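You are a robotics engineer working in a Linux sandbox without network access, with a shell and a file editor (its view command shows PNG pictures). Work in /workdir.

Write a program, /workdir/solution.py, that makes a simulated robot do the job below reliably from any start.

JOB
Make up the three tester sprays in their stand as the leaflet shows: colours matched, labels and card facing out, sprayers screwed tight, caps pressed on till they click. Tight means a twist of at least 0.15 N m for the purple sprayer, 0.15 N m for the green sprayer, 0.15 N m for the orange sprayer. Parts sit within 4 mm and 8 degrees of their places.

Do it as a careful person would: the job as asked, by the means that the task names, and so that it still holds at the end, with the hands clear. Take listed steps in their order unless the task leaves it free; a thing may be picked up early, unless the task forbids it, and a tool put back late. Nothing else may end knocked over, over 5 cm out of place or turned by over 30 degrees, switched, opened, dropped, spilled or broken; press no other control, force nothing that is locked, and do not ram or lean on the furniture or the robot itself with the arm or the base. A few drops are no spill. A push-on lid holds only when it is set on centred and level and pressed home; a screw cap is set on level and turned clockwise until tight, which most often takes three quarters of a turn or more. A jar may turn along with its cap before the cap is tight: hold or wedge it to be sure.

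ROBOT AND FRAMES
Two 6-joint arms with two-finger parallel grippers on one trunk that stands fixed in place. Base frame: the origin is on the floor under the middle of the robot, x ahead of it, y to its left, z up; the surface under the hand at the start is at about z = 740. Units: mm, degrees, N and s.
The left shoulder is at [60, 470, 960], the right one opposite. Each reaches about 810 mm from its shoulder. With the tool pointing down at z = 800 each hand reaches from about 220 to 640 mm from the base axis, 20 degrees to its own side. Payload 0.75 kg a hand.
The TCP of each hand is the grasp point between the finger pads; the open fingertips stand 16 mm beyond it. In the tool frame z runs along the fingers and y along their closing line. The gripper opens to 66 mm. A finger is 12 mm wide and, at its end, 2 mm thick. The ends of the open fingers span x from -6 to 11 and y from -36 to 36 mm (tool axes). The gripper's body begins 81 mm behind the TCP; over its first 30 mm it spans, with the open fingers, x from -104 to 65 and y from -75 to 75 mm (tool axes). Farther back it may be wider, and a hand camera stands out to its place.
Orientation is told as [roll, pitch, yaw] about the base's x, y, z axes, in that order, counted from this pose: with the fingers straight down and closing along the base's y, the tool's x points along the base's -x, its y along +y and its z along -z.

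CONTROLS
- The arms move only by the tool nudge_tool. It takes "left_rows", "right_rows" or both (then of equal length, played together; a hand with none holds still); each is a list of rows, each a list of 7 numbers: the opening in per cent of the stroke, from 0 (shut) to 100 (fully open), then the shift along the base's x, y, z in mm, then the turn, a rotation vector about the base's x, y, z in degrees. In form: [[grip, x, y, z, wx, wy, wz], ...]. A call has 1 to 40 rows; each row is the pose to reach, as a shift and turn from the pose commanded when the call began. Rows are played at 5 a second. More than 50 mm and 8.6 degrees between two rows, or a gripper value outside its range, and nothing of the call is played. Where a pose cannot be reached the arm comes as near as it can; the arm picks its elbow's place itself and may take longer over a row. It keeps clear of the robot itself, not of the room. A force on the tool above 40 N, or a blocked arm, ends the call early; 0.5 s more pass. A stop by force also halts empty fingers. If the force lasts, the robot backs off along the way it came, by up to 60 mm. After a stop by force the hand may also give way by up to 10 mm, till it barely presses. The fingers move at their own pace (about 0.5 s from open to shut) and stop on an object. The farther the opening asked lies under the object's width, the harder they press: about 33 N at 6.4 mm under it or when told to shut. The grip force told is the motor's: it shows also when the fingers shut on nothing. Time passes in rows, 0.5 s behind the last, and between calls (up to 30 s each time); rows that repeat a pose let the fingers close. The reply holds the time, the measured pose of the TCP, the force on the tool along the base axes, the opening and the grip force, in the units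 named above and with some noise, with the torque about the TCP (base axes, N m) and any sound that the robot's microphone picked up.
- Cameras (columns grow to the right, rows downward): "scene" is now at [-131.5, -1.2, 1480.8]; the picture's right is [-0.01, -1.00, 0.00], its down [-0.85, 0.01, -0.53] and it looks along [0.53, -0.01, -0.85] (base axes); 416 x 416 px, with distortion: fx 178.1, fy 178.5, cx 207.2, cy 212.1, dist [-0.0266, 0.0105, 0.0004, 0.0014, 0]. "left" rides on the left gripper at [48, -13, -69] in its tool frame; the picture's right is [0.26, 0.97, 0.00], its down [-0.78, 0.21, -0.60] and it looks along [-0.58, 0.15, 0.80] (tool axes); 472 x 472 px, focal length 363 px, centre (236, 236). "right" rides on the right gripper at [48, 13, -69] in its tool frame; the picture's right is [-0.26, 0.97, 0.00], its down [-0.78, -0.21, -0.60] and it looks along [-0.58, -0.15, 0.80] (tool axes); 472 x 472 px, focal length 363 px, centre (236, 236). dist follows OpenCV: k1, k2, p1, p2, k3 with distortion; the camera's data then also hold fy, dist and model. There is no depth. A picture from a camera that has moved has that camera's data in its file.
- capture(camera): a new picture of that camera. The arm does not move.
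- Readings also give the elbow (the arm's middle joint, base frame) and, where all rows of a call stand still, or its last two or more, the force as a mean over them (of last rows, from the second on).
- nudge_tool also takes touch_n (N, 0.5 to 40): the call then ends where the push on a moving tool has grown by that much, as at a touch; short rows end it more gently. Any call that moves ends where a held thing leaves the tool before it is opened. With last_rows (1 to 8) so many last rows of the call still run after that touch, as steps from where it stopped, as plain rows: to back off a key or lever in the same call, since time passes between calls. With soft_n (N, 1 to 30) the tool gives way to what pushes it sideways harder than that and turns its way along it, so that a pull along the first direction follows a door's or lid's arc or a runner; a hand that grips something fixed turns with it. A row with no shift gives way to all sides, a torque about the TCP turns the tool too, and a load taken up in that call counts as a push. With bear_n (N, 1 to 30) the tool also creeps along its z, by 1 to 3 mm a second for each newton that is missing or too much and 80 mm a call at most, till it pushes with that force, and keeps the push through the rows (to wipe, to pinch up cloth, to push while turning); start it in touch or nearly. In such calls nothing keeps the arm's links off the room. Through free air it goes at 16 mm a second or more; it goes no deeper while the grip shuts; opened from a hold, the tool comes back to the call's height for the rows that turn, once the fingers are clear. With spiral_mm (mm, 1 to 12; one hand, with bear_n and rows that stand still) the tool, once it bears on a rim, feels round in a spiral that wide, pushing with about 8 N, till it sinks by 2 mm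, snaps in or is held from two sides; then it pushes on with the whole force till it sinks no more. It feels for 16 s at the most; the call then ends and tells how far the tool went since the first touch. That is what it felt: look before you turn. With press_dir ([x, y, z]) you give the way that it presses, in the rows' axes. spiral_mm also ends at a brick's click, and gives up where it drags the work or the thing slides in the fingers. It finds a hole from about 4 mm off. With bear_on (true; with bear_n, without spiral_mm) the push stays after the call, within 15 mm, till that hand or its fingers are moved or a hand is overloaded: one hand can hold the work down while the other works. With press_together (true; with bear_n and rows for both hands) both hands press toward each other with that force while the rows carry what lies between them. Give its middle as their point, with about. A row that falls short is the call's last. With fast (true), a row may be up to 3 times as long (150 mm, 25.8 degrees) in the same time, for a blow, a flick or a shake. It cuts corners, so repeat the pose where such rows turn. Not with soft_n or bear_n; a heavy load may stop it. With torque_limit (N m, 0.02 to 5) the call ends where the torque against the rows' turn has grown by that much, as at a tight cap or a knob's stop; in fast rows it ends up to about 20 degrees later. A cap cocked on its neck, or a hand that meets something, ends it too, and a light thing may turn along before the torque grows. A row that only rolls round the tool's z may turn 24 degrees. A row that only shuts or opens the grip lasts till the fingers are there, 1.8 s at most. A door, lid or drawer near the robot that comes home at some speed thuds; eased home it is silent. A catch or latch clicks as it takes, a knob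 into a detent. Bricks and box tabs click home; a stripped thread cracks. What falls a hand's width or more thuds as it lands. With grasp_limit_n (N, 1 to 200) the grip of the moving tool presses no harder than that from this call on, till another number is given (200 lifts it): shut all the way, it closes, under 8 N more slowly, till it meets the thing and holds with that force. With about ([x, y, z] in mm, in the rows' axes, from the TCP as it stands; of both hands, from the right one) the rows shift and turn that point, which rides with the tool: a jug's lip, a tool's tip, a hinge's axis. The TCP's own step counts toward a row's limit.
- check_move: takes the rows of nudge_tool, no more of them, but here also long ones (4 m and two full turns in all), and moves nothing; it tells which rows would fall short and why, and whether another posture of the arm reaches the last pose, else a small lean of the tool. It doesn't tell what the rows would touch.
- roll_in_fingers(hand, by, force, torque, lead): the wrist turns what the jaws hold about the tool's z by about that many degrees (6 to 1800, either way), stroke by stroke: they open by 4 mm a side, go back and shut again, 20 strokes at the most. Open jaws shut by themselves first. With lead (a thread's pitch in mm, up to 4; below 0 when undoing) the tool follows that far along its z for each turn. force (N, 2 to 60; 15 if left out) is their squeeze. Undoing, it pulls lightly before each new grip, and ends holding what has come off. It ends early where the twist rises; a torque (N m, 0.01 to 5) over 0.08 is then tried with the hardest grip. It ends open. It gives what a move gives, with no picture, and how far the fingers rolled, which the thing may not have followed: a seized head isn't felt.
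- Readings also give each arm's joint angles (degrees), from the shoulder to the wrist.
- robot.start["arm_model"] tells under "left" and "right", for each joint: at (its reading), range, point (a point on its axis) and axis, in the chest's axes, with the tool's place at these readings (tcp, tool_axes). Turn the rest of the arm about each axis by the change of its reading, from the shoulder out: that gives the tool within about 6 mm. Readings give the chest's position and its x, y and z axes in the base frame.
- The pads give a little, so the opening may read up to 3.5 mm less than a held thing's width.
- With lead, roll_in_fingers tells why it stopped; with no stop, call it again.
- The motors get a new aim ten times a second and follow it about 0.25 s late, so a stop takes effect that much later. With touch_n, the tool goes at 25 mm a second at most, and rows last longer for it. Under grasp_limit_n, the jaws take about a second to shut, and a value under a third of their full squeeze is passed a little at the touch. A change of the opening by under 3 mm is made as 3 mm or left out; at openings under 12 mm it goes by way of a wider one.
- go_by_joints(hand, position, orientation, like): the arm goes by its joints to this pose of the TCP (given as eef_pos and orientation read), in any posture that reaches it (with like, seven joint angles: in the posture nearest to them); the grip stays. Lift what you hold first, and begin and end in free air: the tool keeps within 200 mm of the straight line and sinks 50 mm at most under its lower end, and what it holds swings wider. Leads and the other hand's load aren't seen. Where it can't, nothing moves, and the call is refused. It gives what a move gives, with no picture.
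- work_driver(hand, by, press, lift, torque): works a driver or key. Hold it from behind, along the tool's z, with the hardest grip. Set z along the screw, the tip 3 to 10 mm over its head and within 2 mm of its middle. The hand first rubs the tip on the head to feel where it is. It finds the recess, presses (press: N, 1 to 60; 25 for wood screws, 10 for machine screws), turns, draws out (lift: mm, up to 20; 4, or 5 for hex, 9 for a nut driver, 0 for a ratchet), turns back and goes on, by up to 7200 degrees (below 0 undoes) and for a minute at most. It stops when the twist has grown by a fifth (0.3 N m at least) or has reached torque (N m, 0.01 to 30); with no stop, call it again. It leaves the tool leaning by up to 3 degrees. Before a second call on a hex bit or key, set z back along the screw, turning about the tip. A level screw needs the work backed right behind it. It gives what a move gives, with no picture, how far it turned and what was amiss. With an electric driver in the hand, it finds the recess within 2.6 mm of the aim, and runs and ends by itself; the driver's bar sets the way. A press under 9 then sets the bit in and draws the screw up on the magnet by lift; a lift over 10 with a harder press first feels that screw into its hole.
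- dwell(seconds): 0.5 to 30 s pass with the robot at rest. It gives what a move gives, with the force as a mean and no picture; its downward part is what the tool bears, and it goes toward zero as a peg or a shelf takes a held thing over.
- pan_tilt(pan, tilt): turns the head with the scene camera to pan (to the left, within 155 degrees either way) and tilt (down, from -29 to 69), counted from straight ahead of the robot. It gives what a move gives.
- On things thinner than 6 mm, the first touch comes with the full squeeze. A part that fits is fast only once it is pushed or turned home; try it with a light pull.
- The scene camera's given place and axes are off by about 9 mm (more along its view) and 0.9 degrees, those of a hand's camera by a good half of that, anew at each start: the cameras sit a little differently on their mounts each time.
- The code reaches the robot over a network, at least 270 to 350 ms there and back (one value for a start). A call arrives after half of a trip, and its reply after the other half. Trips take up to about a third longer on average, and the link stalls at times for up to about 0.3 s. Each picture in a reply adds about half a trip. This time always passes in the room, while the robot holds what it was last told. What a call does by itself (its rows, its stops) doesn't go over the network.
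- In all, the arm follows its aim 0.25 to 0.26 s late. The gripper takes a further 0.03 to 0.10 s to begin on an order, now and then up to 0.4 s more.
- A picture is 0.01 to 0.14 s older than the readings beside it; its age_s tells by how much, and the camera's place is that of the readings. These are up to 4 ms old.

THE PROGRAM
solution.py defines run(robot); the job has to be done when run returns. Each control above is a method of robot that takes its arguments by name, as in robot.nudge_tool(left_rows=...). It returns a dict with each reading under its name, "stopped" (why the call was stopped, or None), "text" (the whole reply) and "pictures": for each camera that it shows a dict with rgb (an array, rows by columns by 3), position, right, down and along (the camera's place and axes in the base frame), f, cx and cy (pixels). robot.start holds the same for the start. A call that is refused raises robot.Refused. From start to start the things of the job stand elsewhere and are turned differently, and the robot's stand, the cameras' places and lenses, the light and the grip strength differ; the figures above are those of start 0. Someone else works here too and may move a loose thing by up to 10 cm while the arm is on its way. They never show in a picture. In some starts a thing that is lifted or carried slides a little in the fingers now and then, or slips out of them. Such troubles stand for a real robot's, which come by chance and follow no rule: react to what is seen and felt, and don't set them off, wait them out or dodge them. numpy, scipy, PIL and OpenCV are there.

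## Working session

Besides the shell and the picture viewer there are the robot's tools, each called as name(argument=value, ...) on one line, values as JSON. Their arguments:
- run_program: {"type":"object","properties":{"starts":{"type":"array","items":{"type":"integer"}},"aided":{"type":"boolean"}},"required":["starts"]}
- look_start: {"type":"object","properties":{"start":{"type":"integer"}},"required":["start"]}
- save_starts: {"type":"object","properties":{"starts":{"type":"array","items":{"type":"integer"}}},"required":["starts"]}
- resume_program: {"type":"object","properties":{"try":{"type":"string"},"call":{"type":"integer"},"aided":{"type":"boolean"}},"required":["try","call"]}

Start 0 reads:
clock: 0.0
left_eef_pos: [349.9, 46.4, 1033.0]
left_orientation: [1.2, 0.8, -0.2]
left_ft_force: [-0.8, -0.5, 0.1]
left_ft_torque: [0.01, 0.01, 0.0]
left_finger_gap: 66.0
left_grasp_force: 0.2
left_joint angles: [55.6, 36.4, 0.0, 40.9, 0.1, 104.2, 55.3]
left_elbow: [186.9, 284.1, 1166.1]
right_eef_pos: [467.8, -356.6, 1017.1]
right_orientation: [-0.4, 1.1, 0.1]
right_ft_force: [0.2, -0.9, 0.2]
right_ft_torque: [0.01, -0.03, 0.0]
right_finger_gap: 66.0
right_grasp_force: 0.1
right_joint angles: [15.6, 13.4, 0.0, 80.6, -0.1, 87.2, 15.5]
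right_elbow: [182.8, -436.0, 1238.2]
chest position: [0.2, 0.1, 959.9]
chest axes: [[1.0, 0.0004, 0.0], [-0.0004, 1.0, 0.0], [0.0, 0.0, 1.0]]
head pan, tilt: [-0.9, 58.2]
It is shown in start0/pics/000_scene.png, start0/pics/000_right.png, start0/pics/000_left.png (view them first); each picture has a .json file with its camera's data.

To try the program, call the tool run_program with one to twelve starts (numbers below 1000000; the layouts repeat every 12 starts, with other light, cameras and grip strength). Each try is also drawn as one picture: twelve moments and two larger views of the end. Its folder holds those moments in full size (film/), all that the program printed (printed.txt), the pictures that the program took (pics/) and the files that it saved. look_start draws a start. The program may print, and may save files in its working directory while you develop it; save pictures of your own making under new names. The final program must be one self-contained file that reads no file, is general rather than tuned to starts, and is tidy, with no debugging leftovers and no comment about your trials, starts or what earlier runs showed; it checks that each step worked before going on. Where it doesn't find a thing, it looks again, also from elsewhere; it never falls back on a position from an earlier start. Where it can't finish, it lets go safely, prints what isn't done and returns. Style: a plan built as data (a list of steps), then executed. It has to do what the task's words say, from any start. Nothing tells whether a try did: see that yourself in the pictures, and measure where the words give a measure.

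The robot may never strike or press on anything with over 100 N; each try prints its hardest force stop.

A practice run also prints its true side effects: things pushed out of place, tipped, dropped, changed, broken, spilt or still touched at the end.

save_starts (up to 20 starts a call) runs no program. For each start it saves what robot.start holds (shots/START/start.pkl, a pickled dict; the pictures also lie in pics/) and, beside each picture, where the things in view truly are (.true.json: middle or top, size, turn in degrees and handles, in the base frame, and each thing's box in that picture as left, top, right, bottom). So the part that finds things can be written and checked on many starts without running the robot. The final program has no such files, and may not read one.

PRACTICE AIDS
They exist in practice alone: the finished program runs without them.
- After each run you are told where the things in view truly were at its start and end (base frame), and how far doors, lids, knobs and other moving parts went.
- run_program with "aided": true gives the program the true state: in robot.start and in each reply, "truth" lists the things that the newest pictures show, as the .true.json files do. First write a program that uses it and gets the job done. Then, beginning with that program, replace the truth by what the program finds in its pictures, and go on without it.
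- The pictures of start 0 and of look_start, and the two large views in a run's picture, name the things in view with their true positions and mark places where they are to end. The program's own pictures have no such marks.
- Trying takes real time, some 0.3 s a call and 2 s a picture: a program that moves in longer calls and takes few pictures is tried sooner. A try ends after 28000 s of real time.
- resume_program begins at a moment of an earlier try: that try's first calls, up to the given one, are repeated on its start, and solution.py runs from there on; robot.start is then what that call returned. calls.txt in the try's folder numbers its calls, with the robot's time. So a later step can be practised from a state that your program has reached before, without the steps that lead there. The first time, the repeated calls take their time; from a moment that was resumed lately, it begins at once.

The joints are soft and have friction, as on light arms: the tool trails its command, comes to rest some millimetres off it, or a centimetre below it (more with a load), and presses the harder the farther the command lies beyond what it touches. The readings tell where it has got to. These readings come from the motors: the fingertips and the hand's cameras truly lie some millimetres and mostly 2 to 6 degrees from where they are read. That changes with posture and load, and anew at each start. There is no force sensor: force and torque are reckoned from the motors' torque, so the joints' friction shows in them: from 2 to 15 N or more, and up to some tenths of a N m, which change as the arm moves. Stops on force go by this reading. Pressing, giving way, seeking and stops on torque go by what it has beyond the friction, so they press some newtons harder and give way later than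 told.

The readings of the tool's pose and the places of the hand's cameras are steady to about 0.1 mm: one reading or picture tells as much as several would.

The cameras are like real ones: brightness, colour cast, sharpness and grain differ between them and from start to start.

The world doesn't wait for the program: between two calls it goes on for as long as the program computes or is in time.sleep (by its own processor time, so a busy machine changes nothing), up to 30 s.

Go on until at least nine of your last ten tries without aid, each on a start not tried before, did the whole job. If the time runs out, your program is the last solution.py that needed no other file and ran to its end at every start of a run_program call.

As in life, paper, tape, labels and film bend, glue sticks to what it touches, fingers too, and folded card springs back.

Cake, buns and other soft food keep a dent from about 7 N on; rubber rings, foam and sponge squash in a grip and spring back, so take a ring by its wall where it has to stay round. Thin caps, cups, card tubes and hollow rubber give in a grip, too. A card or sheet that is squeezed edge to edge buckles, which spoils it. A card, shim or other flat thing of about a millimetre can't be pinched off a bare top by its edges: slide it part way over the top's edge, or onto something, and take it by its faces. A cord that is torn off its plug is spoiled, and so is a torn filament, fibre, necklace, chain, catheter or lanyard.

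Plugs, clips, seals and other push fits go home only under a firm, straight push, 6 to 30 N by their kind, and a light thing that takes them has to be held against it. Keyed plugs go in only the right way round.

```bash
cd /workdir; ls -laR . | head -50; cat start0/pics/*.json; nproc; free -g; python3 -c "import cv2, scipy, numpy; print(cv2.__version__, scipy.__version__, numpy.__version__)"; python3 --version; pip list 2>/dev/null
```

```text
.:
total 16
drwxr-xr-x  4 agent agent 4096 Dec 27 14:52 .
drwxr-xr-x 22 root  root  4096 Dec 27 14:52 ..
drwxr-xr-x  2 agent agent 4096 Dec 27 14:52 pics
drwxr-xr-x  3 agent agent 4096 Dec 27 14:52 start0

./pics:
total 8
drwxr-xr-x 2 agent agent 4096 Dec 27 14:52 .
drwxr-xr-x 4 agent agent 4096 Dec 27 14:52 ..

./start0:
total 12
drwxr-xr-x 3 agent agent 4096 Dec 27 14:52 .
drwxr-xr-x 4 agent agent 4096 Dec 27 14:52 ..
drwxr-xr-x 2 agent agent 4096 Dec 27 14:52 pics

./start0/pics:
total 860
drwxr-xr-x 2 agent agent   4096 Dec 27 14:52 .
drwxr-xr-x 3 agent agent   4096 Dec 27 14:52 ..
-rw-r--r-- 1 agent agent    195 Jan  1  1970 000_left.json
-rw-r--r-- 1 agent agent 355777 Jan  1  1970 000_left.png
-rw-r--r-- 1 agent agent    198 Jan  1  1970 000_right.json
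-rw-r--r-- 1 agent agent 273005 Jan  1  1970 000_right.png
-rw-r--r-- 1 agent agent    275 Jan  1  1970 000_scene.json
-rw-r--r-- 1 agent agent 225303 Jan  1  1970 000_scene.png
{"position": [302.5, 32.9, 1102.7], "right": [-0.2524, 0.9674, 0.0222], "down": [0.7847, 0.1912, 0.5898], "along": [0.5662, 0.1663, -0.8073], "f": 363.1, "cx": 236.0, "cy": 236.0, "age_s": 0.044}{"position": [421.3, -343.7, 1087.7], "right": [0.2541, 0.9671, -0.0128], "down": [0.7868, -0.199, 0.5842], "along": [0.5625, -0.1585, -0.8114], "f": 363.1, "cx": 236.0, "cy": 236.0, "age_s": 0.043}{"position": [-131.5, -1.2, 1480.8], "right": [-0.0147, -0.9999, 0.0], "down": [-0.8494, 0.0125, -0.5276], "along": [0.5276, -0.0077, -0.8495], "f": 178.1, "cx": 207.2, "cy": 212.1, "fy": 178.5, "dist": [-0.0266, 0.0105, 0.0004, 0.0014, 0], "model": "radial", "age_s": 0.052}2
               total        used        free      shared  buff/cache   available
Mem:               3           0           3           0           0           3
Swap:              0           0           0
4.12.0 1.16.1 2.3.5
Python 3.13.15
```

View /workdir/start0/pics/000_scene.png

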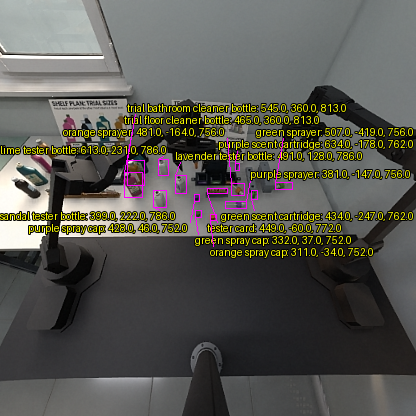

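View /workdir/start0/pics/000_right.png

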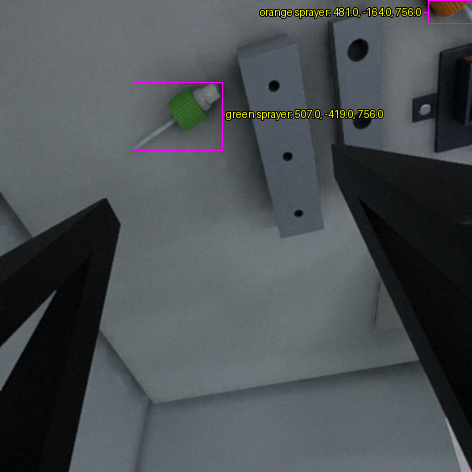

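View /workdir/start0/pics/000_left.png

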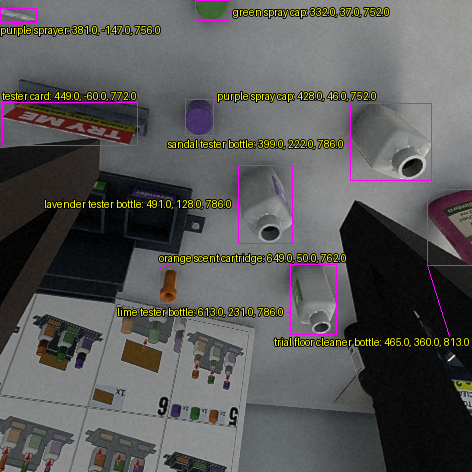

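save_starts(starts=[0,1,2,3,4,5,6,7,8,9,10,11])

```text
shots/0: start.pkl, pics/000_scene.true.json, pics/000_right.true.json, pics/000_left.true.json
shots/1: start.pkl, pics/000_scene.true.json, pics/000_right.true.json, pics/000_left.true.json
shots/2: start.pkl, pics/000_scene.true.json, pics/000_right.true.json, pics/000_left.true.json
shots/3: start.pkl, pics/000_scene.true.json, pics/000_right.true.json, pics/000_left.true.json
shots/4: start.pkl, pics/000_scene.true.json, pics/000_right.true.json, pics/000_left.true.json
shots/5: start.pkl, pics/000_scene.true.json, pics/000_right.true.json, pics/000_left.true.json
shots/6: start.pkl, pics/000_scene.true.json, pics/000_right.true.json, pics/000_left.true.json
shots/7: start.pkl, pics/000_scene.true.json, pics/000_right.true.json, pics/000_left.true.json
shots/8: start.pkl, pics/000_scene.true.json, pics/000_right.true.json, pics/000_left.true.json
shots/9: start.pkl, pics/000_scene.true.json, pics/000_right.true.json, pics/000_left.true.json
shots/10: start.pkl, pics/000_scene.true.json, pics/000_right.true.json, pics/000_left.true.json
shots/11: start.pkl, pics/000_scene.true.json, pics/000_right.true.json, pics/000_left.true.json
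```

look_start(start=1)

```text
clock: 0.0
left_eef_pos: [279.0, 77.2, 1045.2]
left_orientation: [1.1, 0.6, -0.2]
left_ft_force: [-0.3, 0.5, 0.8]
left_ft_torque: [0.02, 0.03, -0.01]
left_finger_gap: 66.0
left_grasp_force: 0.0
left_joint angles: [60.8, 19.2, 0.0, 66.8, 0.1, 95.3, 60.6]
left_elbow: [136.0, 335.0, 1223.9]
right_eef_pos: [339.1, -297.0, 1100.0]
right_orientation: [-0.6, 0.9, 0.2]
right_ft_force: [-0.4, 1.2, 0.7]
right_ft_torque: [0.01, -0.02, 0.01]
right_finger_gap: 66.0
right_grasp_force: 0.1
right_joint angles: [31.8, -4.8, 0.0, 87.9, 0.0, 98.0, 31.6]
right_elbow: [89.0, -452.0, 1264.0]
chest position: [0.1, -0.1, 959.8]
chest axes: [[1.0, 0.0, 0.0], [0.0, 1.0, 0.0], [0.0, 0.0, 1.0]]
head pan, tilt: [-8.8, 51.3]
pictures: runs/002_start1/pics/000_scene.png, runs/002_start1/pics/000_right.png, runs/002_start1/pics/000_left.png
```

```bash
cd /workdir; cat shots/0/pics/000_scene.true.json; echo; ls shots/0/pics; python3 -c "
import pickle
d=pickle.load(open('shots/0/start.pkl','rb'))
for k,v in d.items():
    if k=='pictures':
        for c,p in v.items(): print(c,{a:(b if a!='rgb' else b.shape) for a,b in p.items()})
    else: print(k,':',v)
"
```

```text
{"time_s": 0.0, "things": [{"name": "lavender tester bottle", "centre": [491.0, 128.0, 786.0], "size": [41.0, 41.0, 92.0], "yaw": -134.0, "tilt": 0, "foot_top_z": [740.0, 832.0], "box": [175, 175, 186, 193]}, {"name": "purple scent cartridge", "centre": [634.0, -178.0, 762.0], "size": [22.0, 21.0, 44.0], "yaw": -17.0, "tilt": 0, "foot_top_z": [740.0, 784.0], "box": [235, 163, 239, 170]}, {"name": "lime tester bottle", "centre": [613.0, 231.0, 786.0], "size": [41.0, 41.0, 92.0], "yaw": 11.0, "tilt": 0, "foot_top_z": [740.0, 832.0], "box": [158, 159, 168, 175]}, {"name": "green scent cartridge", "centre":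 [434.0, -247.0, 762.0], "size": [22.0, 21.0, 44.0], "yaw": 145.0, "tilt": 0, "foot_top_z": [740.0, 784.0], "box": [251, 190, 257, 199]}, {"name": "sandal tester bottle", "centre": [399.0, 222.0, 786.0], "size": [41.0, 41.0, 92.0], "yaw": 84.0, "tilt": 0, "foot_top_z": [740.0, 832.0], "box": [153, 190, 166, 207]}, {"name": "orange scent cartridge", "centre": [649.0, 50.0, 762.0], "size": [22.0, 21.0, 44.0], "yaw": -148.0, "tilt": 0, "foot_top_z": [740.0, 784.0]}, {"name": "tester card", "centre": [449.0, -60.0, 772.0], "size": [100.0, 1.0, 55.0], "yaw": -90.0, "tilt": 2, "foot_top_z": [745.0, 800.0], "box": [207, 188, 227, 193]}, {"name": "purple sprayer", "centre": [381.0, -147.0, 756.0], "size": [31.0, 31.0, 101.0], "yaw": -90.0, "tilt": 90, "foot_top_z": [740.0, 771.0], "box": [225, 201, 246, 208]}, {"name": "purple spray cap", "centre": [428.0, 46.0, 752.0], "size": [26.0, 26.0, 25.0], "yaw": -85.0, "tilt": 0, "foot_top_z": [740.0, 765.0], "box": [194, 194, 199, 201]}, {"name": "green sprayer", "centre": [507.0, -419.0, 756.0], "size": [31.0, 31.0, 101.0], "yaw": 109.0, "tilt": 90, "foot_top_z": [740.0, 771.0], "box": [275, 182, 292, 189]}, {"name": "green spray cap", "centre": [332.0, 37.0, 752.0], "size": [26.0, 26.0, 25.0], "yaw": 60.0, "tilt": 0, "foot_top_z": [740.0, 765.0], "box": [195, 210, 201, 217]}, {"name": "orange sprayer", "centre": [481.0, -164.0, 756.0], "size": [31.0, 31.0, 101.0], "yaw": -145.0, "tilt": 90, "foot_top_z": [740.0, 771.0], "box": [231, 183, 244, 195]}, {"name": "orange spray cap", "centre": [311.0, -34.0, 752.0], "size": [26.0, 26.0, 25.0], "yaw": -178.0, "tilt": 0, "foot_top_z": [740.0, 765.0], "box": [210, 214, 216, 220]}, {"name": "trial floor cleaner bottle", "centre": [465.0, 360.0, 813.0], "size": [56.0, 34.0, 146.0], "yaw": -55.0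, "tilt": 0, "foot_top_z": [740.0, 886.0], "box": [124, 172, 142, 197]}, {"name": "trial bathroom cleaner bottle", "centre": [545.0, 360.0, 813.0], "size": [49.0, 35.0, 146.0], "yaw": 80.0, "tilt": 0, "foot_top_z": [740.0, 886.0], "box": [127, 160, 144, 185]}]}
000_left.json
000_left.png
000_left.true.json
000_right.json
000_right.png
000_right.true.json
000_scene.json
000_scene.png
000_scene.true.json
stopped : None
text : clock: 0.0
left_eef_pos: [349.9, 46.4, 1033.0]
left_orientation: [1.2, 0.8, -0.2]
left_ft_force: [-0.8, -0.5, 0.1]
left_ft_torque: [0.01, 0.01, 0.0]
left_finger_gap: 66.0
left_grasp_force: 0.2
left_joint angles: [55.6, 36.4, 0.0, 40.9, 0.1, 104.2, 55.3]
left_elbow: [186.9, 284.1, 1166.1]
right_eef_pos: [467.8, -356.6, 1017.1]
right_orientation: [-0.4, 1.1, 0.1]
right_ft_force: [0.2, -0.9, 0.2]
right_ft_torque: [0.01, -0.03, 0.0]
right_finger_gap: 66.0
right_grasp_force: 0.1
right_joint angles: [15.6, 13.4, 0.0, 80.6, -0.1, 87.2, 15.5]
right_elbow: [182.8, -436.0, 1238.2]
chest position: [0.2, 0.1, 959.9]
chest axes: [[1.0, 0.0004, 0.0], [-0.0004, 1.0, 0.0], [0.0, 0.0, 1.0]]
head pan, tilt: [-0.9, 58.2]
clock : 0.0
left_eef_pos : [349.9, 46.4, 1033.0]
left_orientation : [1.2, 0.8, -0.2]
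left_ft_force : [-0.8, -0.5, 0.1]
left_ft_torque : [0.01, 0.01, 0.0]
left_finger_gap : 66.0
left_grasp_force : 0.2
left_joint angles : [55.6, 36.4, 0.0, 40.9, 0.1, 104.2, 55.3]
left_elbow : [186.9, 284.1, 1166.1]
right_eef_pos : [467.8, -356.6, 1017.1]
right_orientation : [-0.4, 1.1, 0.1]
right_ft_force : [0.2, -0.9, 0.2]
right_ft_torque : [0.01, -0.03, 0.0]
right_finger_gap : 66.0
right_grasp_force : 0.1
right_joint angles : [15.6, 13.4, 0.0, 80.6, -0.1, 87.2, 15.5]
right_elbow : [182.8, -436.0, 1238.2]
chest position : [0.2, 0.1, 959.9]
chest axes : [[1.0, 0.0004, 0.0], [-0.0004, 1.0, 0.0], [0.0, 0.0, 1.0]]
head pan, tilt : [-0.9, 58.2]
scene {'position': array([-1.3150e+02, -1.2000e+00,  1.4808e+03]), 'right': array([-0.0147, -0.9999,  0.    ]), 'down': array([-0.8494,  0.0125, -0.5276]), 'along': array([ 0.5276, -0.0077, -0.8495]), 'f': 178.1, 'cx': 207.2, 'cy': 212.1, 'fy': 178.5, 'dist': array([-0.0266,  0.0105,  0.0004,  0.0014,  0.    ]), 'model': 'radial', 'age_s': 0.052, 'rgb': (416, 416, 3)}
right {'position': array([ 421.3, -343.7, 1087.7]), 'right': array([ 0.2541,  0.9671, -0.0128]), 'down': array([ 0.7868, -0.199 ,  0.5842]), 'along': array([ 0.5625, -0.1585, -0.8114]), 'f': 363.1, 'cx': 236.0, 'cy': 236.0, 'age_s': 0.043, 'rgb': (472, 472, 3)}
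left {'position': array([ 302.5,   32.9, 1102.7]), 'right': array([-0.2524,  0.9674,  0.0222]), 'down': array([0.7847, 0.1912, 0.5898]), 'along': array([ 0.5662,  0.1663, -0.8073]), 'f': 363.1, 'cx': 236.0, 'cy': 236.0, 'age_s': 0.044, 'rgb': (472, 472, 3)}
arm_model : {'left': {'at': [55.61, 36.36, 0.0, 40.87, 0.07, 104.23, 55.3], 'range': [[-175.0, 175.0], [-104.0, 70.0], [0.0, 0.0], [2.0, 178.0], [-175.0, 175.0], [-105.0, 126.0], [-175.0, 175.0]], 'point': [[60.0, 470.0, -48.1], [60.0, 470.0, 0.0], [60.0, 470.0, 0.0], [187.6, 283.7, 206.3], [297.7, 122.7, 250.5], [352.8, 42.2, 272.6], [351.2, 44.4, 167.9]], 'axis': [[0.0, 0.0, -1.0], [0.8252, 0.5649, 0.0], [0.0, 0.0, 0.0], [0.8252, 0.5649, 0.0], [-0.5509, 0.8048, -0.2211], [0.8253, 0.5646, -0.0012], [0.0154, -0.0203, 0.9997]], 'slides': [False, False, False, False, False, False, False], 'tcp': [349.8, 46.3, 73.0], 'tool_axes': [[-0.9999, 0.0047, 0.0147], [0.005, 0.9998, 0.0202], [-0.0146, 0.0203, -0.9997]]}, 'right': {'at': [15.56, 13.44, 0.0, 80.59, -0.11, 87.16, 15.49], 'range': [[-175.0, 175.0], [-104.0, 70.0], [0.0, 0.0], [2.0, 178.0], [-175.0, 175.0], [-105.0, 126.0], [-175.0, 175.0]], 'point': [[60.0, -470.0, -48.0], [60.0, -470.0, 0.0], [60.0, -470.0, 0.0], [183.0, -435.7, 277.9], [375.2, -382.2, 263.9], [471.3, -355.5, 256.9], [469.2, -356.2, 152.1]], 'axis': [[0.0, 0.0, 1.0], [-0.2683, 0.9633, 0.0], [0.0, 0.0, 0.0], [-0.2683, 0.9633, 0.0], [0.961, 0.2677, -0.0703], [-0.2684, 0.9633, -0.0019], [-0.0194, -0.0074, -0.9998]], 'slides': [False, False, False, False, False, False, False], 'tcp': [467.5, -356.9, 57.1], 'tool_axes': [[-0.9998, -0.0006, 0.0186], [-0.0007, 1.0, -0.0074], [-0.0186, -0.0074, -0.9998]]}}
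```

View /workdir/runs/002_start1/pics/000_scene.png

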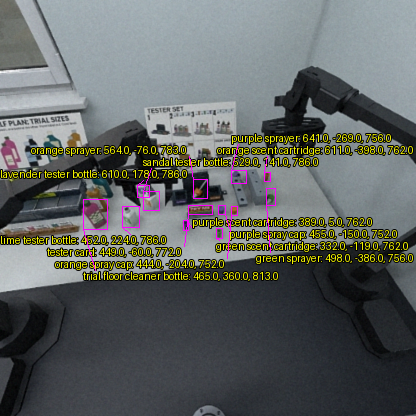

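View /workdir/runs/002_start1/pics/000_left.png

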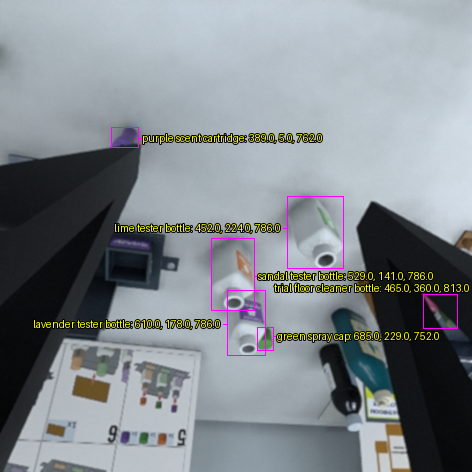

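View /workdir/runs/002_start1/pics/000_right.png

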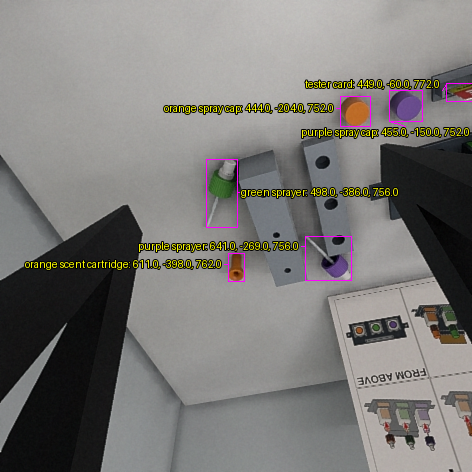

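```bash
cd /workdir; cat > lay.py <<'E'
import json,glob,sys
for s in range(12):
    T={}
    for c in ['scene','left','right']:
        for t in json.load(open(f'shots/{s}/pics/000_{c}.true.json'))['things']:
            T[t['name']]=t
    print('--- start',s)
    for n in sorted(T, key=lambda n:(n.split()[-1],n)):
        t=T[n]; print(f"{n:32s}",t['centre'],t['size'],'yaw',t['yaw'],'tilt',t['tilt'],t['foot_top_z'],{k:v for k,v in t.items() if k not in('name','centre','size','yaw','tilt','foot_top_z','box')} or '')
E
python3 lay.py
python3 -c "
from PIL import Image
im=Image.new('RGB',(4*500,3*400))
for s in range(12):
    a=Image.open(f'shots/{s}/pics/000_scene.png').crop((90,80,340,280)).resize((500,400),Image.LANCZOS)
    im.paste(a,((s%4)*500,(s//4)*400))
im.save('m.png')"
```

```text
--- start 0
lavender tester bottle           [491.0, 128.0, 786.0] [41.0, 41.0, 92.0] yaw -134.0 tilt 0 [740.0, 832.0] 
lime tester bottle               [613.0, 231.0, 786.0] [41.0, 41.0, 92.0] yaw 11.0 tilt 0 [740.0, 832.0] 
sandal tester bottle             [399.0, 222.0, 786.0] [41.0, 41.0, 92.0] yaw 84.0 tilt 0 [740.0, 832.0] 
trial bathroom cleaner bottle    [545.0, 360.0, 813.0] [49.0, 35.0, 146.0] yaw 80.0 tilt 0 [740.0, 886.0] 
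trial floor cleaner bottle       [465.0, 360.0, 813.0] [56.0, 34.0, 146.0] yaw -55.0 tilt 0 [740.0, 886.0] 
green spray cap                  [332.0, 37.0, 752.0] [26.0, 26.0, 25.0] yaw 60.0 tilt 0 [740.0, 765.0] 
orange spray cap                 [311.0, -34.0, 752.0] [26.0, 26.0, 25.0] yaw -178.0 tilt 0 [740.0, 765.0] 
purple spray cap                 [428.0, 46.0, 752.0] [26.0, 26.0, 25.0] yaw -85.0 tilt 0 [740.0, 765.0] 
tester card                      [449.0, -60.0, 772.0] [100.0, 1.0, 55.0] yaw -90.0 tilt 2 [745.0, 800.0] 
green scent cartridge            [434.0, -247.0, 762.0] [22.0, 21.0, 44.0] yaw 145.0 tilt 0 [740.0, 784.0] 
orange scent cartridge           [649.0, 50.0, 762.0] [22.0, 21.0, 44.0] yaw -148.0 tilt 0 [740.0, 784.0] 
purple scent cartridge           [634.0, -178.0, 762.0] [22.0, 21.0, 44.0] yaw -17.0 tilt 0 [740.0, 784.0] 
green sprayer                    [507.0, -419.0, 756.0] [31.0, 31.0, 101.0] yaw 109.0 tilt 90 [740.0, 771.0] 
orange sprayer                   [481.0, -164.0, 756.0] [31.0, 31.0, 101.0] yaw -145.0 tilt 90 [740.0, 771.0] 
purple sprayer                   [381.0, -147.0, 756.0] [31.0, 31.0, 101.0] yaw -90.0 tilt 90 [740.0, 771.0] 
--- start 1
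lavender tester bottle           [610.0, 178.0, 786.0] [41.0, 41.0, 92.0] yaw -99.0 tilt 0 [740.0, 832.0] 
lime tester bottle               [452.0, 224.0, 786.0] [41.0, 41.0, 92.0] yaw -125.0 tilt 0 [740.0, 832.0] 
sandal tester bottle             [529.0, 141.0, 786.0] [41.0, 41.0, 92.0] yaw -134.0 tilt 0 [740.0, 832.0] 
trial floor cleaner bottle       [465.0, 360.0, 813.0] [56.0, 34.0, 146.0] yaw -55.0 tilt 0 [740.0, 886.0] 
green spray cap                  [685.0, 229.0, 752.0] [26.0, 26.0, 25.0] yaw -114.0 tilt 0 [740.0, 765.0] 
orange spray cap                 [444.0, -204.0, 752.0] [26.0, 26.0, 25.0] yaw -27.0 tilt 0 [740.0, 765.0] 
purple spray cap                 [455.0, -150.0, 752.0] [26.0, 26.0, 25.0] yaw 111.0 tilt 0 [740.0, 765.0] 
tester card                      [449.0, -60.0, 772.0] [100.0, 1.0, 55.0] yaw -90.0 tilt 2 [745.0, 800.0] 
green scent cartridge            [332.0, -119.0, 762.0] [22.0, 21.0, 44.0] yaw -30.0 tilt 0 [740.0, 784.0] 
orange scent cartridge           [611.0, -398.0, 762.0] [22.0, 21.0, 44.0] yaw 72.0 tilt 0 [740.0, 784.0] 
purple scent cartridge           [389.0, 5.0, 762.0] [22.0, 21.0, 44.0] yaw 111.0 tilt 0 [740.0, 784.0] 
green sprayer                    [498.0, -386.0, 756.0] [31.0, 31.0, 101.0] yaw 143.0 tilt 90 [740.0, 771.0] 
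orange sprayer                   [564.0, -76.0, 783.0] [31.0, 31.0, 101.0] yaw 83.0 tilt 130 [735.0, 831.0] 
purple sprayer                   [641.0, -269.0, 756.0] [31.0, 31.0, 101.0] yaw 26.0 tilt 90 [740.0, 771.0] 
--- start 2
lavender tester bottle           [520.0, 157.0, 786.0] [41.0, 41.0, 92.0] yaw 71.0 tilt 0 [740.0, 832.0] 
lime tester bottle               [604.0, 134.0, 786.0] [41.0, 41.0, 92.0] yaw 86.0 tilt 0 [740.0, 832.0] 
sandal tester bottle             [417.0, 142.0, 786.0] [41.0, 41.0, 92.0] yaw 108.0 tilt 0 [740.0, 832.0] 
trial bathroom cleaner bottle    [545.0, 360.0, 813.0] [49.0, 35.0, 146.0] yaw 80.0 tilt 0 [740.0, 886.0] 
trial floor cleaner bottle       [465.0, 360.0, 813.0] [56.0, 34.0, 146.0] yaw -55.0 tilt 0 [740.0, 886.0] 
trial toilet cleaner bottle      [630.0, 356.0, 815.0] [64.0, 36.0, 150.0] yaw -115.0 tilt 0 [740.0, 890.0] 
green spray cap                  [493.0, 57.0, 752.0] [26.0, 26.0, 25.0] yaw 172.0 tilt 0 [740.0, 765.0] 
orange spray cap                 [372.0, 45.0, 752.0] [26.0, 26.0, 25.0] yaw -164.0 tilt 0 [740.0, 765.0] 
purple spray cap                 [360.0, -40.0, 752.0] [26.0, 26.0, 25.0] yaw 103.0 tilt 0 [740.0, 765.0] 
tester card                      [449.0, -60.0, 772.0] [100.0, 1.0, 55.0] yaw -90.0 tilt 2 [745.0, 800.0] 
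green scent cartridge            [656.0, -155.0, 762.0] [22.0, 21.0, 44.0] yaw 81.0 tilt 0 [740.0, 784.0] 
orange scent cartridge           [509.0, -390.0, 762.0] [22.0, 21.0, 44.0] yaw -168.0 tilt 0 [740.0, 784.0] 
purple scent cartridge           [404.0, -148.0, 762.0] [22.0, 21.0, 44.0] yaw 154.0 tilt 0 [740.0, 784.0] 
green sprayer                    [674.0, -352.0, 756.0] [31.0, 31.0, 101.0] yaw -125.0 tilt 90 [740.0, 771.0] 
orange sprayer                   [359.0, -95.0, 756.0] [31.0, 31.0, 101.0] yaw 179.0 tilt 90 [740.0, 771.0] 
purple sprayer                   [478.0, -201.0, 756.0] [31.0, 31.0, 101.0] yaw 147.0 tilt 90 [740.0, 771.0] 
--- start 3
lavender tester bottle           [304.0, -175.0, 786.0] [41.0, 41.0, 92.0] yaw -141.0 tilt 0 [740.0, 832.0] 
lime tester bottle               [603.0, 7.0, 786.0] [41.0, 41.0, 92.0] yaw 102.0 tilt 0 [740.0, 832.0] 
sandal tester bottle             [326.0, -46.0, 786.0] [41.0, 41.0, 92.0] yaw 67.0 tilt 0 [740.0, 832.0] 
trial bathroom cleaner bottle    [495.0, 310.0, 813.0] [49.0, 35.0, 146.0] yaw 80.0 tilt 0 [740.0, 886.0] 
trial floor cleaner bottle       [415.0, 310.0, 813.0] [56.0, 34.0, 146.0] yaw -55.0 tilt 0 [740.0, 886.0] 
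trial toilet cleaner bottle      [580.0, 306.0, 815.0] [64.0, 36.0, 150.0] yaw -115.0 tilt 0 [740.0, 890.0] 
green spray cap                  [405.0, 25.0, 752.0] [26.0, 26.0, 25.0] yaw 118.0 tilt 0 [740.0, 765.0] 
orange spray cap                 [395.0, 112.0, 752.0] [26.0, 26.0, 25.0] yaw 129.0 tilt 0 [740.0, 765.0] 
purple spray cap                 [579.0, 101.0, 752.0] [26.0, 26.0, 25.0] yaw 89.0 tilt 0 [740.0, 765.0] 
tester card                      [399.0, -110.0, 772.0] [100.0, 1.0, 55.0] yaw -90.0 tilt 2 [745.0, 800.0] 
green scent cartridge            [620.0, -270.0, 762.0] [22.0, 21.0, 44.0] yaw -64.0 tilt 0 [740.0, 784.0] 
orange scent cartridge           [301.0, -273.0, 762.0] [22.0, 21.0, 44.0] yaw -111.0 tilt 0 [740.0, 784.0] 
purple scent cartridge           [488.0, 48.0, 762.0] [22.0, 21.0, 44.0] yaw -64.0 tilt 0 [740.0, 784.0] 
green sprayer                    [666.0, -175.0, 776.0] [31.0, 31.0, 101.0] yaw 136.0 tilt 129 [728.0, 825.0] 
orange sprayer                   [601.0, -142.0, 756.0] [31.0, 31.0, 101.0] yaw 153.0 tilt 90 [736.0, 775.0] 
purple sprayer                   [416.0, -231.0, 756.0] [31.0, 31.0, 101.0] yaw -16.0 tilt 90 [740.0, 771.0] 
--- start 4
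lavender tester bottle           [473.0, 133.0, 786.0] [41.0, 41.0, 92.0] yaw -168.0 tilt 0 [740.0, 832.0] 
lime tester bottle               [694.0, 225.0, 786.0] [41.0, 41.0, 92.0] yaw -108.0 tilt 0 [740.0, 832.0] 
sandal tester bottle             [581.0, 72.0, 786.0] [41.0, 41.0, 92.0] yaw 106.0 tilt 0 [740.0, 832.0] 
trial bathroom cleaner bottle    [495.0, 360.0, 813.0] [49.0, 35.0, 146.0] yaw 80.0 tilt 0 [740.0, 886.0] 
trial floor cleaner bottle       [415.0, 360.0, 813.0] [56.0, 34.0, 146.0] yaw -55.0 tilt 0 [740.0, 886.0] 
trial toilet cleaner bottle      [580.0, 356.0, 815.0] [64.0, 36.0, 150.0] yaw -115.0 tilt 0 [740.0, 890.0] 
green spray cap                  [461.0, 225.0, 752.0] [26.0, 26.0, 25.0] yaw 156.0 tilt 0 [740.0, 765.0] 
orange spray cap                 [514.0, 242.0, 752.0] [26.0, 26.0, 25.0] yaw 163.0 tilt 0 [740.0, 765.0] 
purple spray cap                 [326.0, 43.0, 752.0] [26.0, 26.0, 25.0] yaw -103.0 tilt 0 [740.0, 765.0] 
tester card                      [399.0, -60.0, 772.0] [100.0, 1.0, 55.0] yaw -90.0 tilt 2 [745.0, 800.0] 
green scent cartridge            [600.0, -317.0, 762.0] [22.0, 21.0, 44.0] yaw 22.0 tilt 0 [740.0, 784.0] 
orange scent cartridge           [572.0, -197.0, 749.0] [22.0, 21.0, 44.0] yaw -97.0 tilt 85 [733.0, 766.0] 
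purple scent cartridge           [319.0, -49.0, 762.0] [22.0, 21.0, 44.0] yaw -128.0 tilt 0 [740.0, 784.0] 
green sprayer                    [518.0, -206.0, 760.0] [31.0, 31.0, 101.0] yaw -37.0 tilt 98 [732.0, 787.0] 
orange sprayer                   [484.0, -23.0, 781.0] [31.0, 31.0, 101.0] yaw 90.0 tilt 90 [761.0, 801.0] 
purple sprayer                   [399.0, -155.0, 756.0] [31.0, 31.0, 101.0] yaw -2.0 tilt 90 [740.0, 771.0] 
--- start 5
lavender tester bottle           [360.0, -48.0, 786.0] [41.0, 41.0, 92.0] yaw 97.0 tilt 0 [740.0, 832.0] 
lime tester bottle               [683.0, 261.0, 786.0] [41.0, 41.0, 92.0] yaw -129.0 tilt 0 [740.0, 832.0] 
sandal tester bottle             [512.0, 101.0, 786.0] [41.0, 41.0, 92.0] yaw -86.0 tilt 0 [740.0, 832.0] 
trial bathroom cleaner bottle    [545.0, 360.0, 813.0] [49.0, 35.0, 146.0] yaw 80.0 tilt 0 [740.0, 886.0] 
trial floor cleaner bottle       [465.0, 360.0, 813.0] [56.0, 34.0, 146.0] yaw -55.0 tilt 0 [740.0, 886.0] 
green spray cap                  [482.0, 229.0, 752.0] [26.0, 26.0, 25.0] yaw 112.0 tilt 0 [740.0, 765.0] 
orange spray cap                 [459.0, 128.0, 752.0] [26.0, 26.0, 25.0] yaw -179.0 tilt 0 [740.0, 765.0] 
purple spray cap                 [545.0, 186.0, 752.0] [26.0, 26.0, 25.0] yaw 142.0 tilt 0 [740.0, 765.0] 
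tester card                      [449.0, -60.0, 772.0] [100.0, 1.0, 55.0] yaw -90.0 tilt 2 [745.0, 800.0] 
green scent cartridge            [580.0, -204.0, 749.0] [22.0, 21.0, 44.0] yaw 166.0 tilt 85 [733.0, 766.0] 
orange scent cartridge           [612.0, 92.0, 762.0] [22.0, 21.0, 44.0] yaw -60.0 tilt 0 [740.0, 784.0] 
purple scent cartridge           [450.0, -151.0, 762.0] [22.0, 21.0, 44.0] yaw 91.0 tilt 0 [740.0, 784.0] 
green sprayer                    [586.0, -352.0, 793.0] [31.0, 31.0, 101.0] yaw 170.0 tilt 4 [741.0, 845.0] 
orange sprayer                   [381.0, -333.0, 756.0] [31.0, 31.0, 101.0] yaw -56.0 tilt 90 [740.0, 771.0] 
purple sprayer                   [354.0, -219.0, 756.0] [31.0, 31.0, 101.0] yaw 32.0 tilt 90 [740.0, 771.0] 
--- start 6
lavender tester bottle           [381.0, 191.0, 786.0] [41.0, 41.0, 92.0] yaw 25.0 tilt 0 [740.0, 832.0] 
lime tester bottle               [762.0, 279.0, 786.0] [41.0, 41.0, 92.0] yaw 96.0 tilt 0 [740.0, 832.0] 
sandal tester bottle             [530.0, 173.0, 786.0] [41.0, 41.0, 92.0] yaw -146.0 tilt 0 [740.0, 832.0] 
trial bathroom cleaner bottle    [545.0, 360.0, 813.0] [49.0, 35.0, 146.0] yaw 80.0 tilt 0 [740.0, 886.0] 
trial floor cleaner bottle       [465.0, 360.0, 813.0] [56.0, 34.0, 146.0] yaw -55.0 tilt 0 [740.0, 886.0] 
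trial toilet cleaner bottle      [630.0, 356.0, 815.0] [64.0, 36.0, 150.0] yaw -115.0 tilt 0 [740.0, 890.0] 
green spray cap                  [353.0, -99.0, 752.0] [26.0, 26.0, 25.0] yaw -156.0 tilt 0 [740.0, 765.0] 
orange spray cap                 [478.0, 258.0, 752.0] [26.0, 26.0, 25.0] yaw 7.0 tilt 0 [740.0, 765.0] 
purple spray cap                 [424.0, 72.0, 752.0] [26.0, 26.0, 25.0] yaw 37.0 tilt 0 [740.0, 765.0] 
tester card                      [449.0, -60.0, 772.0] [100.0, 1.0, 55.0] yaw -90.0 tilt 2 [745.0, 800.0] 
green scent cartridge            [498.0, -126.0, 762.0] [22.0, 21.0, 44.0] yaw 38.0 tilt 0 [740.0, 784.0] 
orange scent cartridge           [416.0, -163.0, 762.0] [22.0, 21.0, 44.0] yaw 42.0 tilt 0 [740.0, 784.0] 
purple scent cartridge           [585.0, -221.0, 762.0] [22.0, 21.0, 44.0] yaw 88.0 tilt 0 [740.0, 784.0] 
green sprayer                    [408.0, -320.0, 756.0] [31.0, 31.0, 101.0] yaw -102.0 tilt 90 [740.0, 771.0] 
orange sprayer                   [348.0, -41.0, 756.0] [31.0, 31.0, 101.0] yaw -8.0 tilt 90 [740.0, 771.0] 
purple sprayer                   [650.0, -117.0, 756.0] [31.0, 31.0, 101.0] yaw -90.0 tilt 90 [740.0, 771.0] 
--- start 7
lavender tester bottle           [369.0, 46.0, 786.0] [41.0, 41.0, 92.0] yaw -32.0 tilt 0 [740.0, 832.0] 
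lime tester bottle               [639.0, -9.0, 786.0] [41.0, 41.0, 92.0] yaw 17.0 tilt 0 [740.0, 832.0] 
sandal tester bottle             [528.0, 124.0, 786.0] [41.0, 41.0, 92.0] yaw -5.0 tilt 0 [740.0, 832.0] 
trial bathroom cleaner bottle    [545.0, 360.0, 813.0] [49.0, 35.0, 146.0] yaw 80.0 tilt 0 [740.0, 886.0] 
trial floor cleaner bottle       [465.0, 360.0, 813.0] [56.0, 34.0, 146.0] yaw -55.0 tilt 0 [740.0, 886.0] 
green spray cap                  [498.0, -157.0, 752.0] [26.0, 26.0, 25.0] yaw 163.0 tilt 0 [740.0, 765.0] 
orange spray cap                 [658.0, 222.0, 752.0] [26.0, 26.0, 25.0] yaw 68.0 tilt 0 [740.0, 765.0] 
purple spray cap                 [508.0, 260.0, 752.0] [26.0, 26.0, 25.0] yaw 11.0 tilt 0 [740.0, 765.0] 
tester card                      [449.0, -60.0, 772.0] [100.0, 1.0, 55.0] yaw -90.0 tilt 2 [745.0, 800.0] 
green scent cartridge            [476.0, -400.0, 762.0] [22.0, 21.0, 44.0] yaw -148.0 tilt 0 [740.0, 784.0] 
orange scent cartridge           [659.0, -439.0, 762.0] [22.0, 21.0, 44.0] yaw -54.0 tilt 0 [740.0, 784.0] 
purple scent cartridge           [394.0, -192.0, 762.0] [22.0, 21.0, 44.0] yaw 143.0 tilt 0 [740.0, 784.0] 
green sprayer                    [306.0, -221.0, 756.0] [31.0, 31.0, 101.0] yaw -42.0 tilt 90 [740.0, 771.0] 
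orange sprayer                   [442.0, -301.0, 756.0] [31.0, 31.0, 101.0] yaw -78.0 tilt 90 [740.0, 771.0] 
purple sprayer                   [391.0, -367.0, 756.0] [31.0, 31.0, 101.0] yaw 91.0 tilt 90 [740.0, 771.0] 
--- start 8
lavender tester bottle           [444.0, 36.0, 786.0] [41.0, 41.0, 92.0] yaw 50.0 tilt 0 [740.0, 832.0] 
lime tester bottle               [677.0, 45.0, 786.0] [41.0, 41.0, 92.0] yaw -15.0 tilt 0 [740.0, 832.0] 
sandal tester bottle             [562.0, 97.0, 786.0] [41.0, 41.0, 92.0] yaw -100.0 tilt 0 [740.0, 832.0] 
trial disinfectant bottle        [410.0, 745.0, 806.0] [45.0, 45.0, 132.0] yaw 40.0 tilt 0 [740.0, 872.0] 
green spray cap                  [359.0, -104.0, 752.0] [26.0, 26.0, 25.0] yaw 67.0 tilt 0 [740.0, 765.0] 
orange spray cap                 [291.0, -150.0, 752.0] [26.0, 26.0, 25.0] yaw 0.0 tilt 0 [740.0, 765.0] 
purple spray cap                 [278.0, -222.0, 752.0] [26.0, 26.0, 25.0] yaw -167.0 tilt 0 [740.0, 765.0] 
tester card                      [399.0, -210.0, 772.0] [100.0, 1.0, 55.0] yaw -90.0 tilt 2 [745.0, 800.0] 
trial bathroom cleaner price card [402.0, 526.0, 770.0] [78.0, 1.0, 51.0] yaw -90.0 tilt 2 [745.0, 796.0] 
trial disinfectant price card    [404.0, 618.0, 770.0] [78.0, 1.0, 51.0] yaw -90.0 tilt 2 [745.0, 796.0] 
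green scent cartridge            [386.0, -333.0, 762.0] [22.0, 21.0, 44.0] yaw 26.0 tilt 0 [740.0, 784.0] 
orange scent cartridge           [444.0, -255.0, 762.0] [22.0, 21.0, 44.0] yaw 127.0 tilt 0 [740.0, 784.0] 
purple scent cartridge           [595.0, -115.0, 762.0] [22.0, 21.0, 44.0] yaw 96.0 tilt 0 [740.0, 784.0] 
green sprayer                    [582.0, -330.0, 756.0] [31.0, 31.0, 101.0] yaw -18.0 tilt 90 [740.0, 771.0] 
orange sprayer                   [478.0, -351.0, 756.0] [31.0, 31.0, 101.0] yaw -28.0 tilt 90 [740.0, 771.0] 
purple sprayer                   [590.0, -373.0, 756.0] [31.0, 31.0, 101.0] yaw -13.0 tilt 90 [740.0, 771.0] 
--- start 9
lavender tester bottle           [321.0, 213.0, 786.0] [41.0, 41.0, 92.0] yaw 33.0 tilt 0 [740.0, 832.0] 
lime tester bottle               [624.0, 130.0, 786.0] [41.0, 41.0, 92.0] yaw 51.0 tilt 0 [740.0, 832.0] 
sandal tester bottle             [347.0, 46.0, 786.0] [41.0, 41.0, 92.0] yaw 126.0 tilt 0 [740.0, 832.0] 
trial bathroom cleaner bottle    [545.0, 360.0, 813.0] [49.0, 35.0, 146.0] yaw 80.0 tilt 0 [740.0, 886.0] 
trial floor cleaner bottle       [465.0, 360.0, 813.0] [56.0, 34.0, 146.0] yaw -55.0 tilt 0 [740.0, 886.0] 
trial toilet cleaner bottle      [630.0, 356.0, 815.0] [64.0, 36.0, 150.0] yaw -115.0 tilt 0 [740.0, 890.0] 
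green spray cap                  [511.0, 132.0, 752.0] [26.0, 26.0, 25.0] yaw -11.0 tilt 0 [740.0, 765.0] 
orange spray cap                 [448.0, 52.0, 752.0] [26.0, 26.0, 25.0] yaw -131.0 tilt 0 [740.0, 765.0] 
purple spray cap                 [518.0, 187.0, 752.0] [26.0, 26.0, 25.0] yaw -179.0 tilt 0 [740.0, 765.0] 
tester card                      [449.0, -60.0, 772.0] [100.0, 1.0, 55.0] yaw -90.0 tilt 2 [745.0, 800.0] 
green scent cartridge            [489.0, -122.0, 762.0] [22.0, 21.0, 44.0] yaw -174.0 tilt 0 [740.0, 784.0] 
orange scent cartridge           [401.0, -280.0, 762.0] [22.0, 21.0, 44.0] yaw 113.0 tilt 0 [740.0, 784.0] 
purple scent cartridge           [526.0, -186.0, 749.0] [22.0, 21.0, 44.0] yaw 96.0 tilt 85 [734.0, 764.0] 
green sprayer                    [408.0, -145.0, 756.0] [31.0, 31.0, 101.0] yaw 67.0 tilt 90 [740.0, 771.0] 
orange sprayer                   [677.0, -332.0, 756.0] [31.0, 31.0, 101.0] yaw -147.0 tilt 90 [740.0, 771.0] 
purple sprayer                   [642.0, -176.0, 756.0] [31.0, 31.0, 101.0] yaw -68.0 tilt 90 [740.0, 771.0] 
--- start 10
lavender tester bottle           [517.0, 216.0, 786.0] [41.0, 41.0, 92.0] yaw -34.0 tilt 0 [740.0, 832.0] 
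lime tester bottle               [506.0, 123.0, 786.0] [41.0, 41.0, 92.0] yaw 4.0 tilt 0 [740.0, 832.0] 
sandal tester bottle             [327.0, 126.0, 786.0] [41.0, 41.0, 92.0] yaw -37.0 tilt 0 [740.0, 832.0] 
trial bathroom cleaner bottle    [495.0, 360.0, 813.0] [49.0, 35.0, 146.0] yaw 80.0 tilt 0 [740.0, 886.0] 
trial floor cleaner bottle       [415.0, 360.0, 813.0] [56.0, 34.0, 146.0] yaw -55.0 tilt 0 [740.0, 886.0] 
trial toilet cleaner bottle      [580.0, 356.0, 815.0] [64.0, 36.0, 150.0] yaw -115.0 tilt 0 [740.0, 890.0] 
green spray cap                  [342.0, 16.0, 752.0] [26.0, 26.0, 25.0] yaw -104.0 tilt 0 [740.0, 765.0] 
orange spray cap                 [391.0, 211.0, 752.0] [26.0, 26.0, 25.0] yaw -177.0 tilt 0 [740.0, 765.0] 
purple spray cap                 [439.0, -114.0, 752.0] [26.0, 26.0, 25.0] yaw 145.0 tilt 0 [740.0, 765.0] 
tester card                      [399.0, -60.0, 772.0] [100.0, 1.0, 55.0] yaw -90.0 tilt 2 [745.0, 800.0] 
green scent cartridge            [426.0, -418.0, 762.0] [22.0, 21.0, 44.0] yaw 90.0 tilt 0 [740.0, 784.0] 
orange scent cartridge           [476.0, -374.0, 762.0] [22.0, 21.0, 44.0] yaw -113.0 tilt 0 [740.0, 784.0] 
purple scent cartridge           [588.0, -397.0, 762.0] [22.0, 21.0, 44.0] yaw -92.0 tilt 0 [740.0, 784.0] 
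green sprayer                    [391.0, -268.0, 756.0] [31.0, 31.0, 101.0] yaw -79.0 tilt 90 [740.0, 771.0] 
orange sprayer                   [304.0, -180.0, 756.0] [31.0, 31.0, 101.0] yaw -178.0 tilt 90 [740.0, 771.0] 
purple sprayer                   [486.0, -194.0, 756.0] [31.0, 31.0, 101.0] yaw 175.0 tilt 90 [740.0, 771.0] 
--- start 11
lavender tester bottle           [501.0, 169.0, 786.0] [41.0, 41.0, 92.0] yaw -169.0 tilt 0 [740.0, 832.0] 
lime tester bottle               [544.0, 102.0, 786.0] [41.0, 41.0, 92.0] yaw -78.0 tilt 0 [740.0, 832.0] 
sandal tester bottle             [362.0, 68.0, 786.0] [41.0, 41.0, 92.0] yaw -142.0 tilt 0 [740.0, 832.0] 
trial bathroom cleaner bottle    [495.0, 260.0, 813.0] [49.0, 35.0, 146.0] yaw 80.0 tilt 0 [740.0, 886.0] 
trial disinfectant bottle        [665.0, 260.0, 806.0] [45.0, 45.0, 132.0] yaw -160.0 tilt 0 [740.0, 872.0] 
trial floor cleaner bottle       [415.0, 260.0, 813.0] [56.0, 34.0, 146.0] yaw -55.0 tilt 0 [740.0, 886.0] 
trial toilet cleaner bottle      [580.0, 256.0, 815.0] [64.0, 36.0, 150.0] yaw -115.0 tilt 0 [740.0, 890.0] 
orange spray cap                 [612.0, 142.0, 752.0] [26.0, 26.0, 25.0] yaw -108.0 tilt 0 [740.0, 765.0] 
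purple spray cap                 [553.0, 3.0, 752.0] [26.0, 26.0, 25.0] yaw -148.0 tilt 0 [740.0, 765.0] 
tester card                      [399.0, -160.0, 772.0] [100.0, 1.0, 55.0] yaw -90.0 tilt 2 [745.0, 800.0] 
trial toilet cleaner price card  [402.0, 392.0, 770.0] [78.0, 1.0, 51.0] yaw -90.0 tilt 2 [745.0, 796.0] 
green scent cartridge            [368.0, -270.0, 762.0] [22.0, 21.0, 44.0] yaw -115.0 tilt 0 [740.0, 784.0] 
purple scent cartridge           [613.0, -364.0, 762.0] [22.0, 21.0, 44.0] yaw 170.0 tilt 0 [740.0, 784.0] 
green sprayer                    [515.0, -316.0, 759.0] [31.0, 31.0, 101.0] yaw -112.0 tilt 97 [735.0, 783.0] 
orange sprayer                   [280.0, -175.0, 756.0] [31.0, 31.0, 101.0] yaw 78.0 tilt 90 [740.0, 771.0] 
purple sprayer                   [482.0, -547.0, 756.0] [31.0, 31.0, 101.0] yaw 0.0 tilt 90 [740.0, 771.0] 
```

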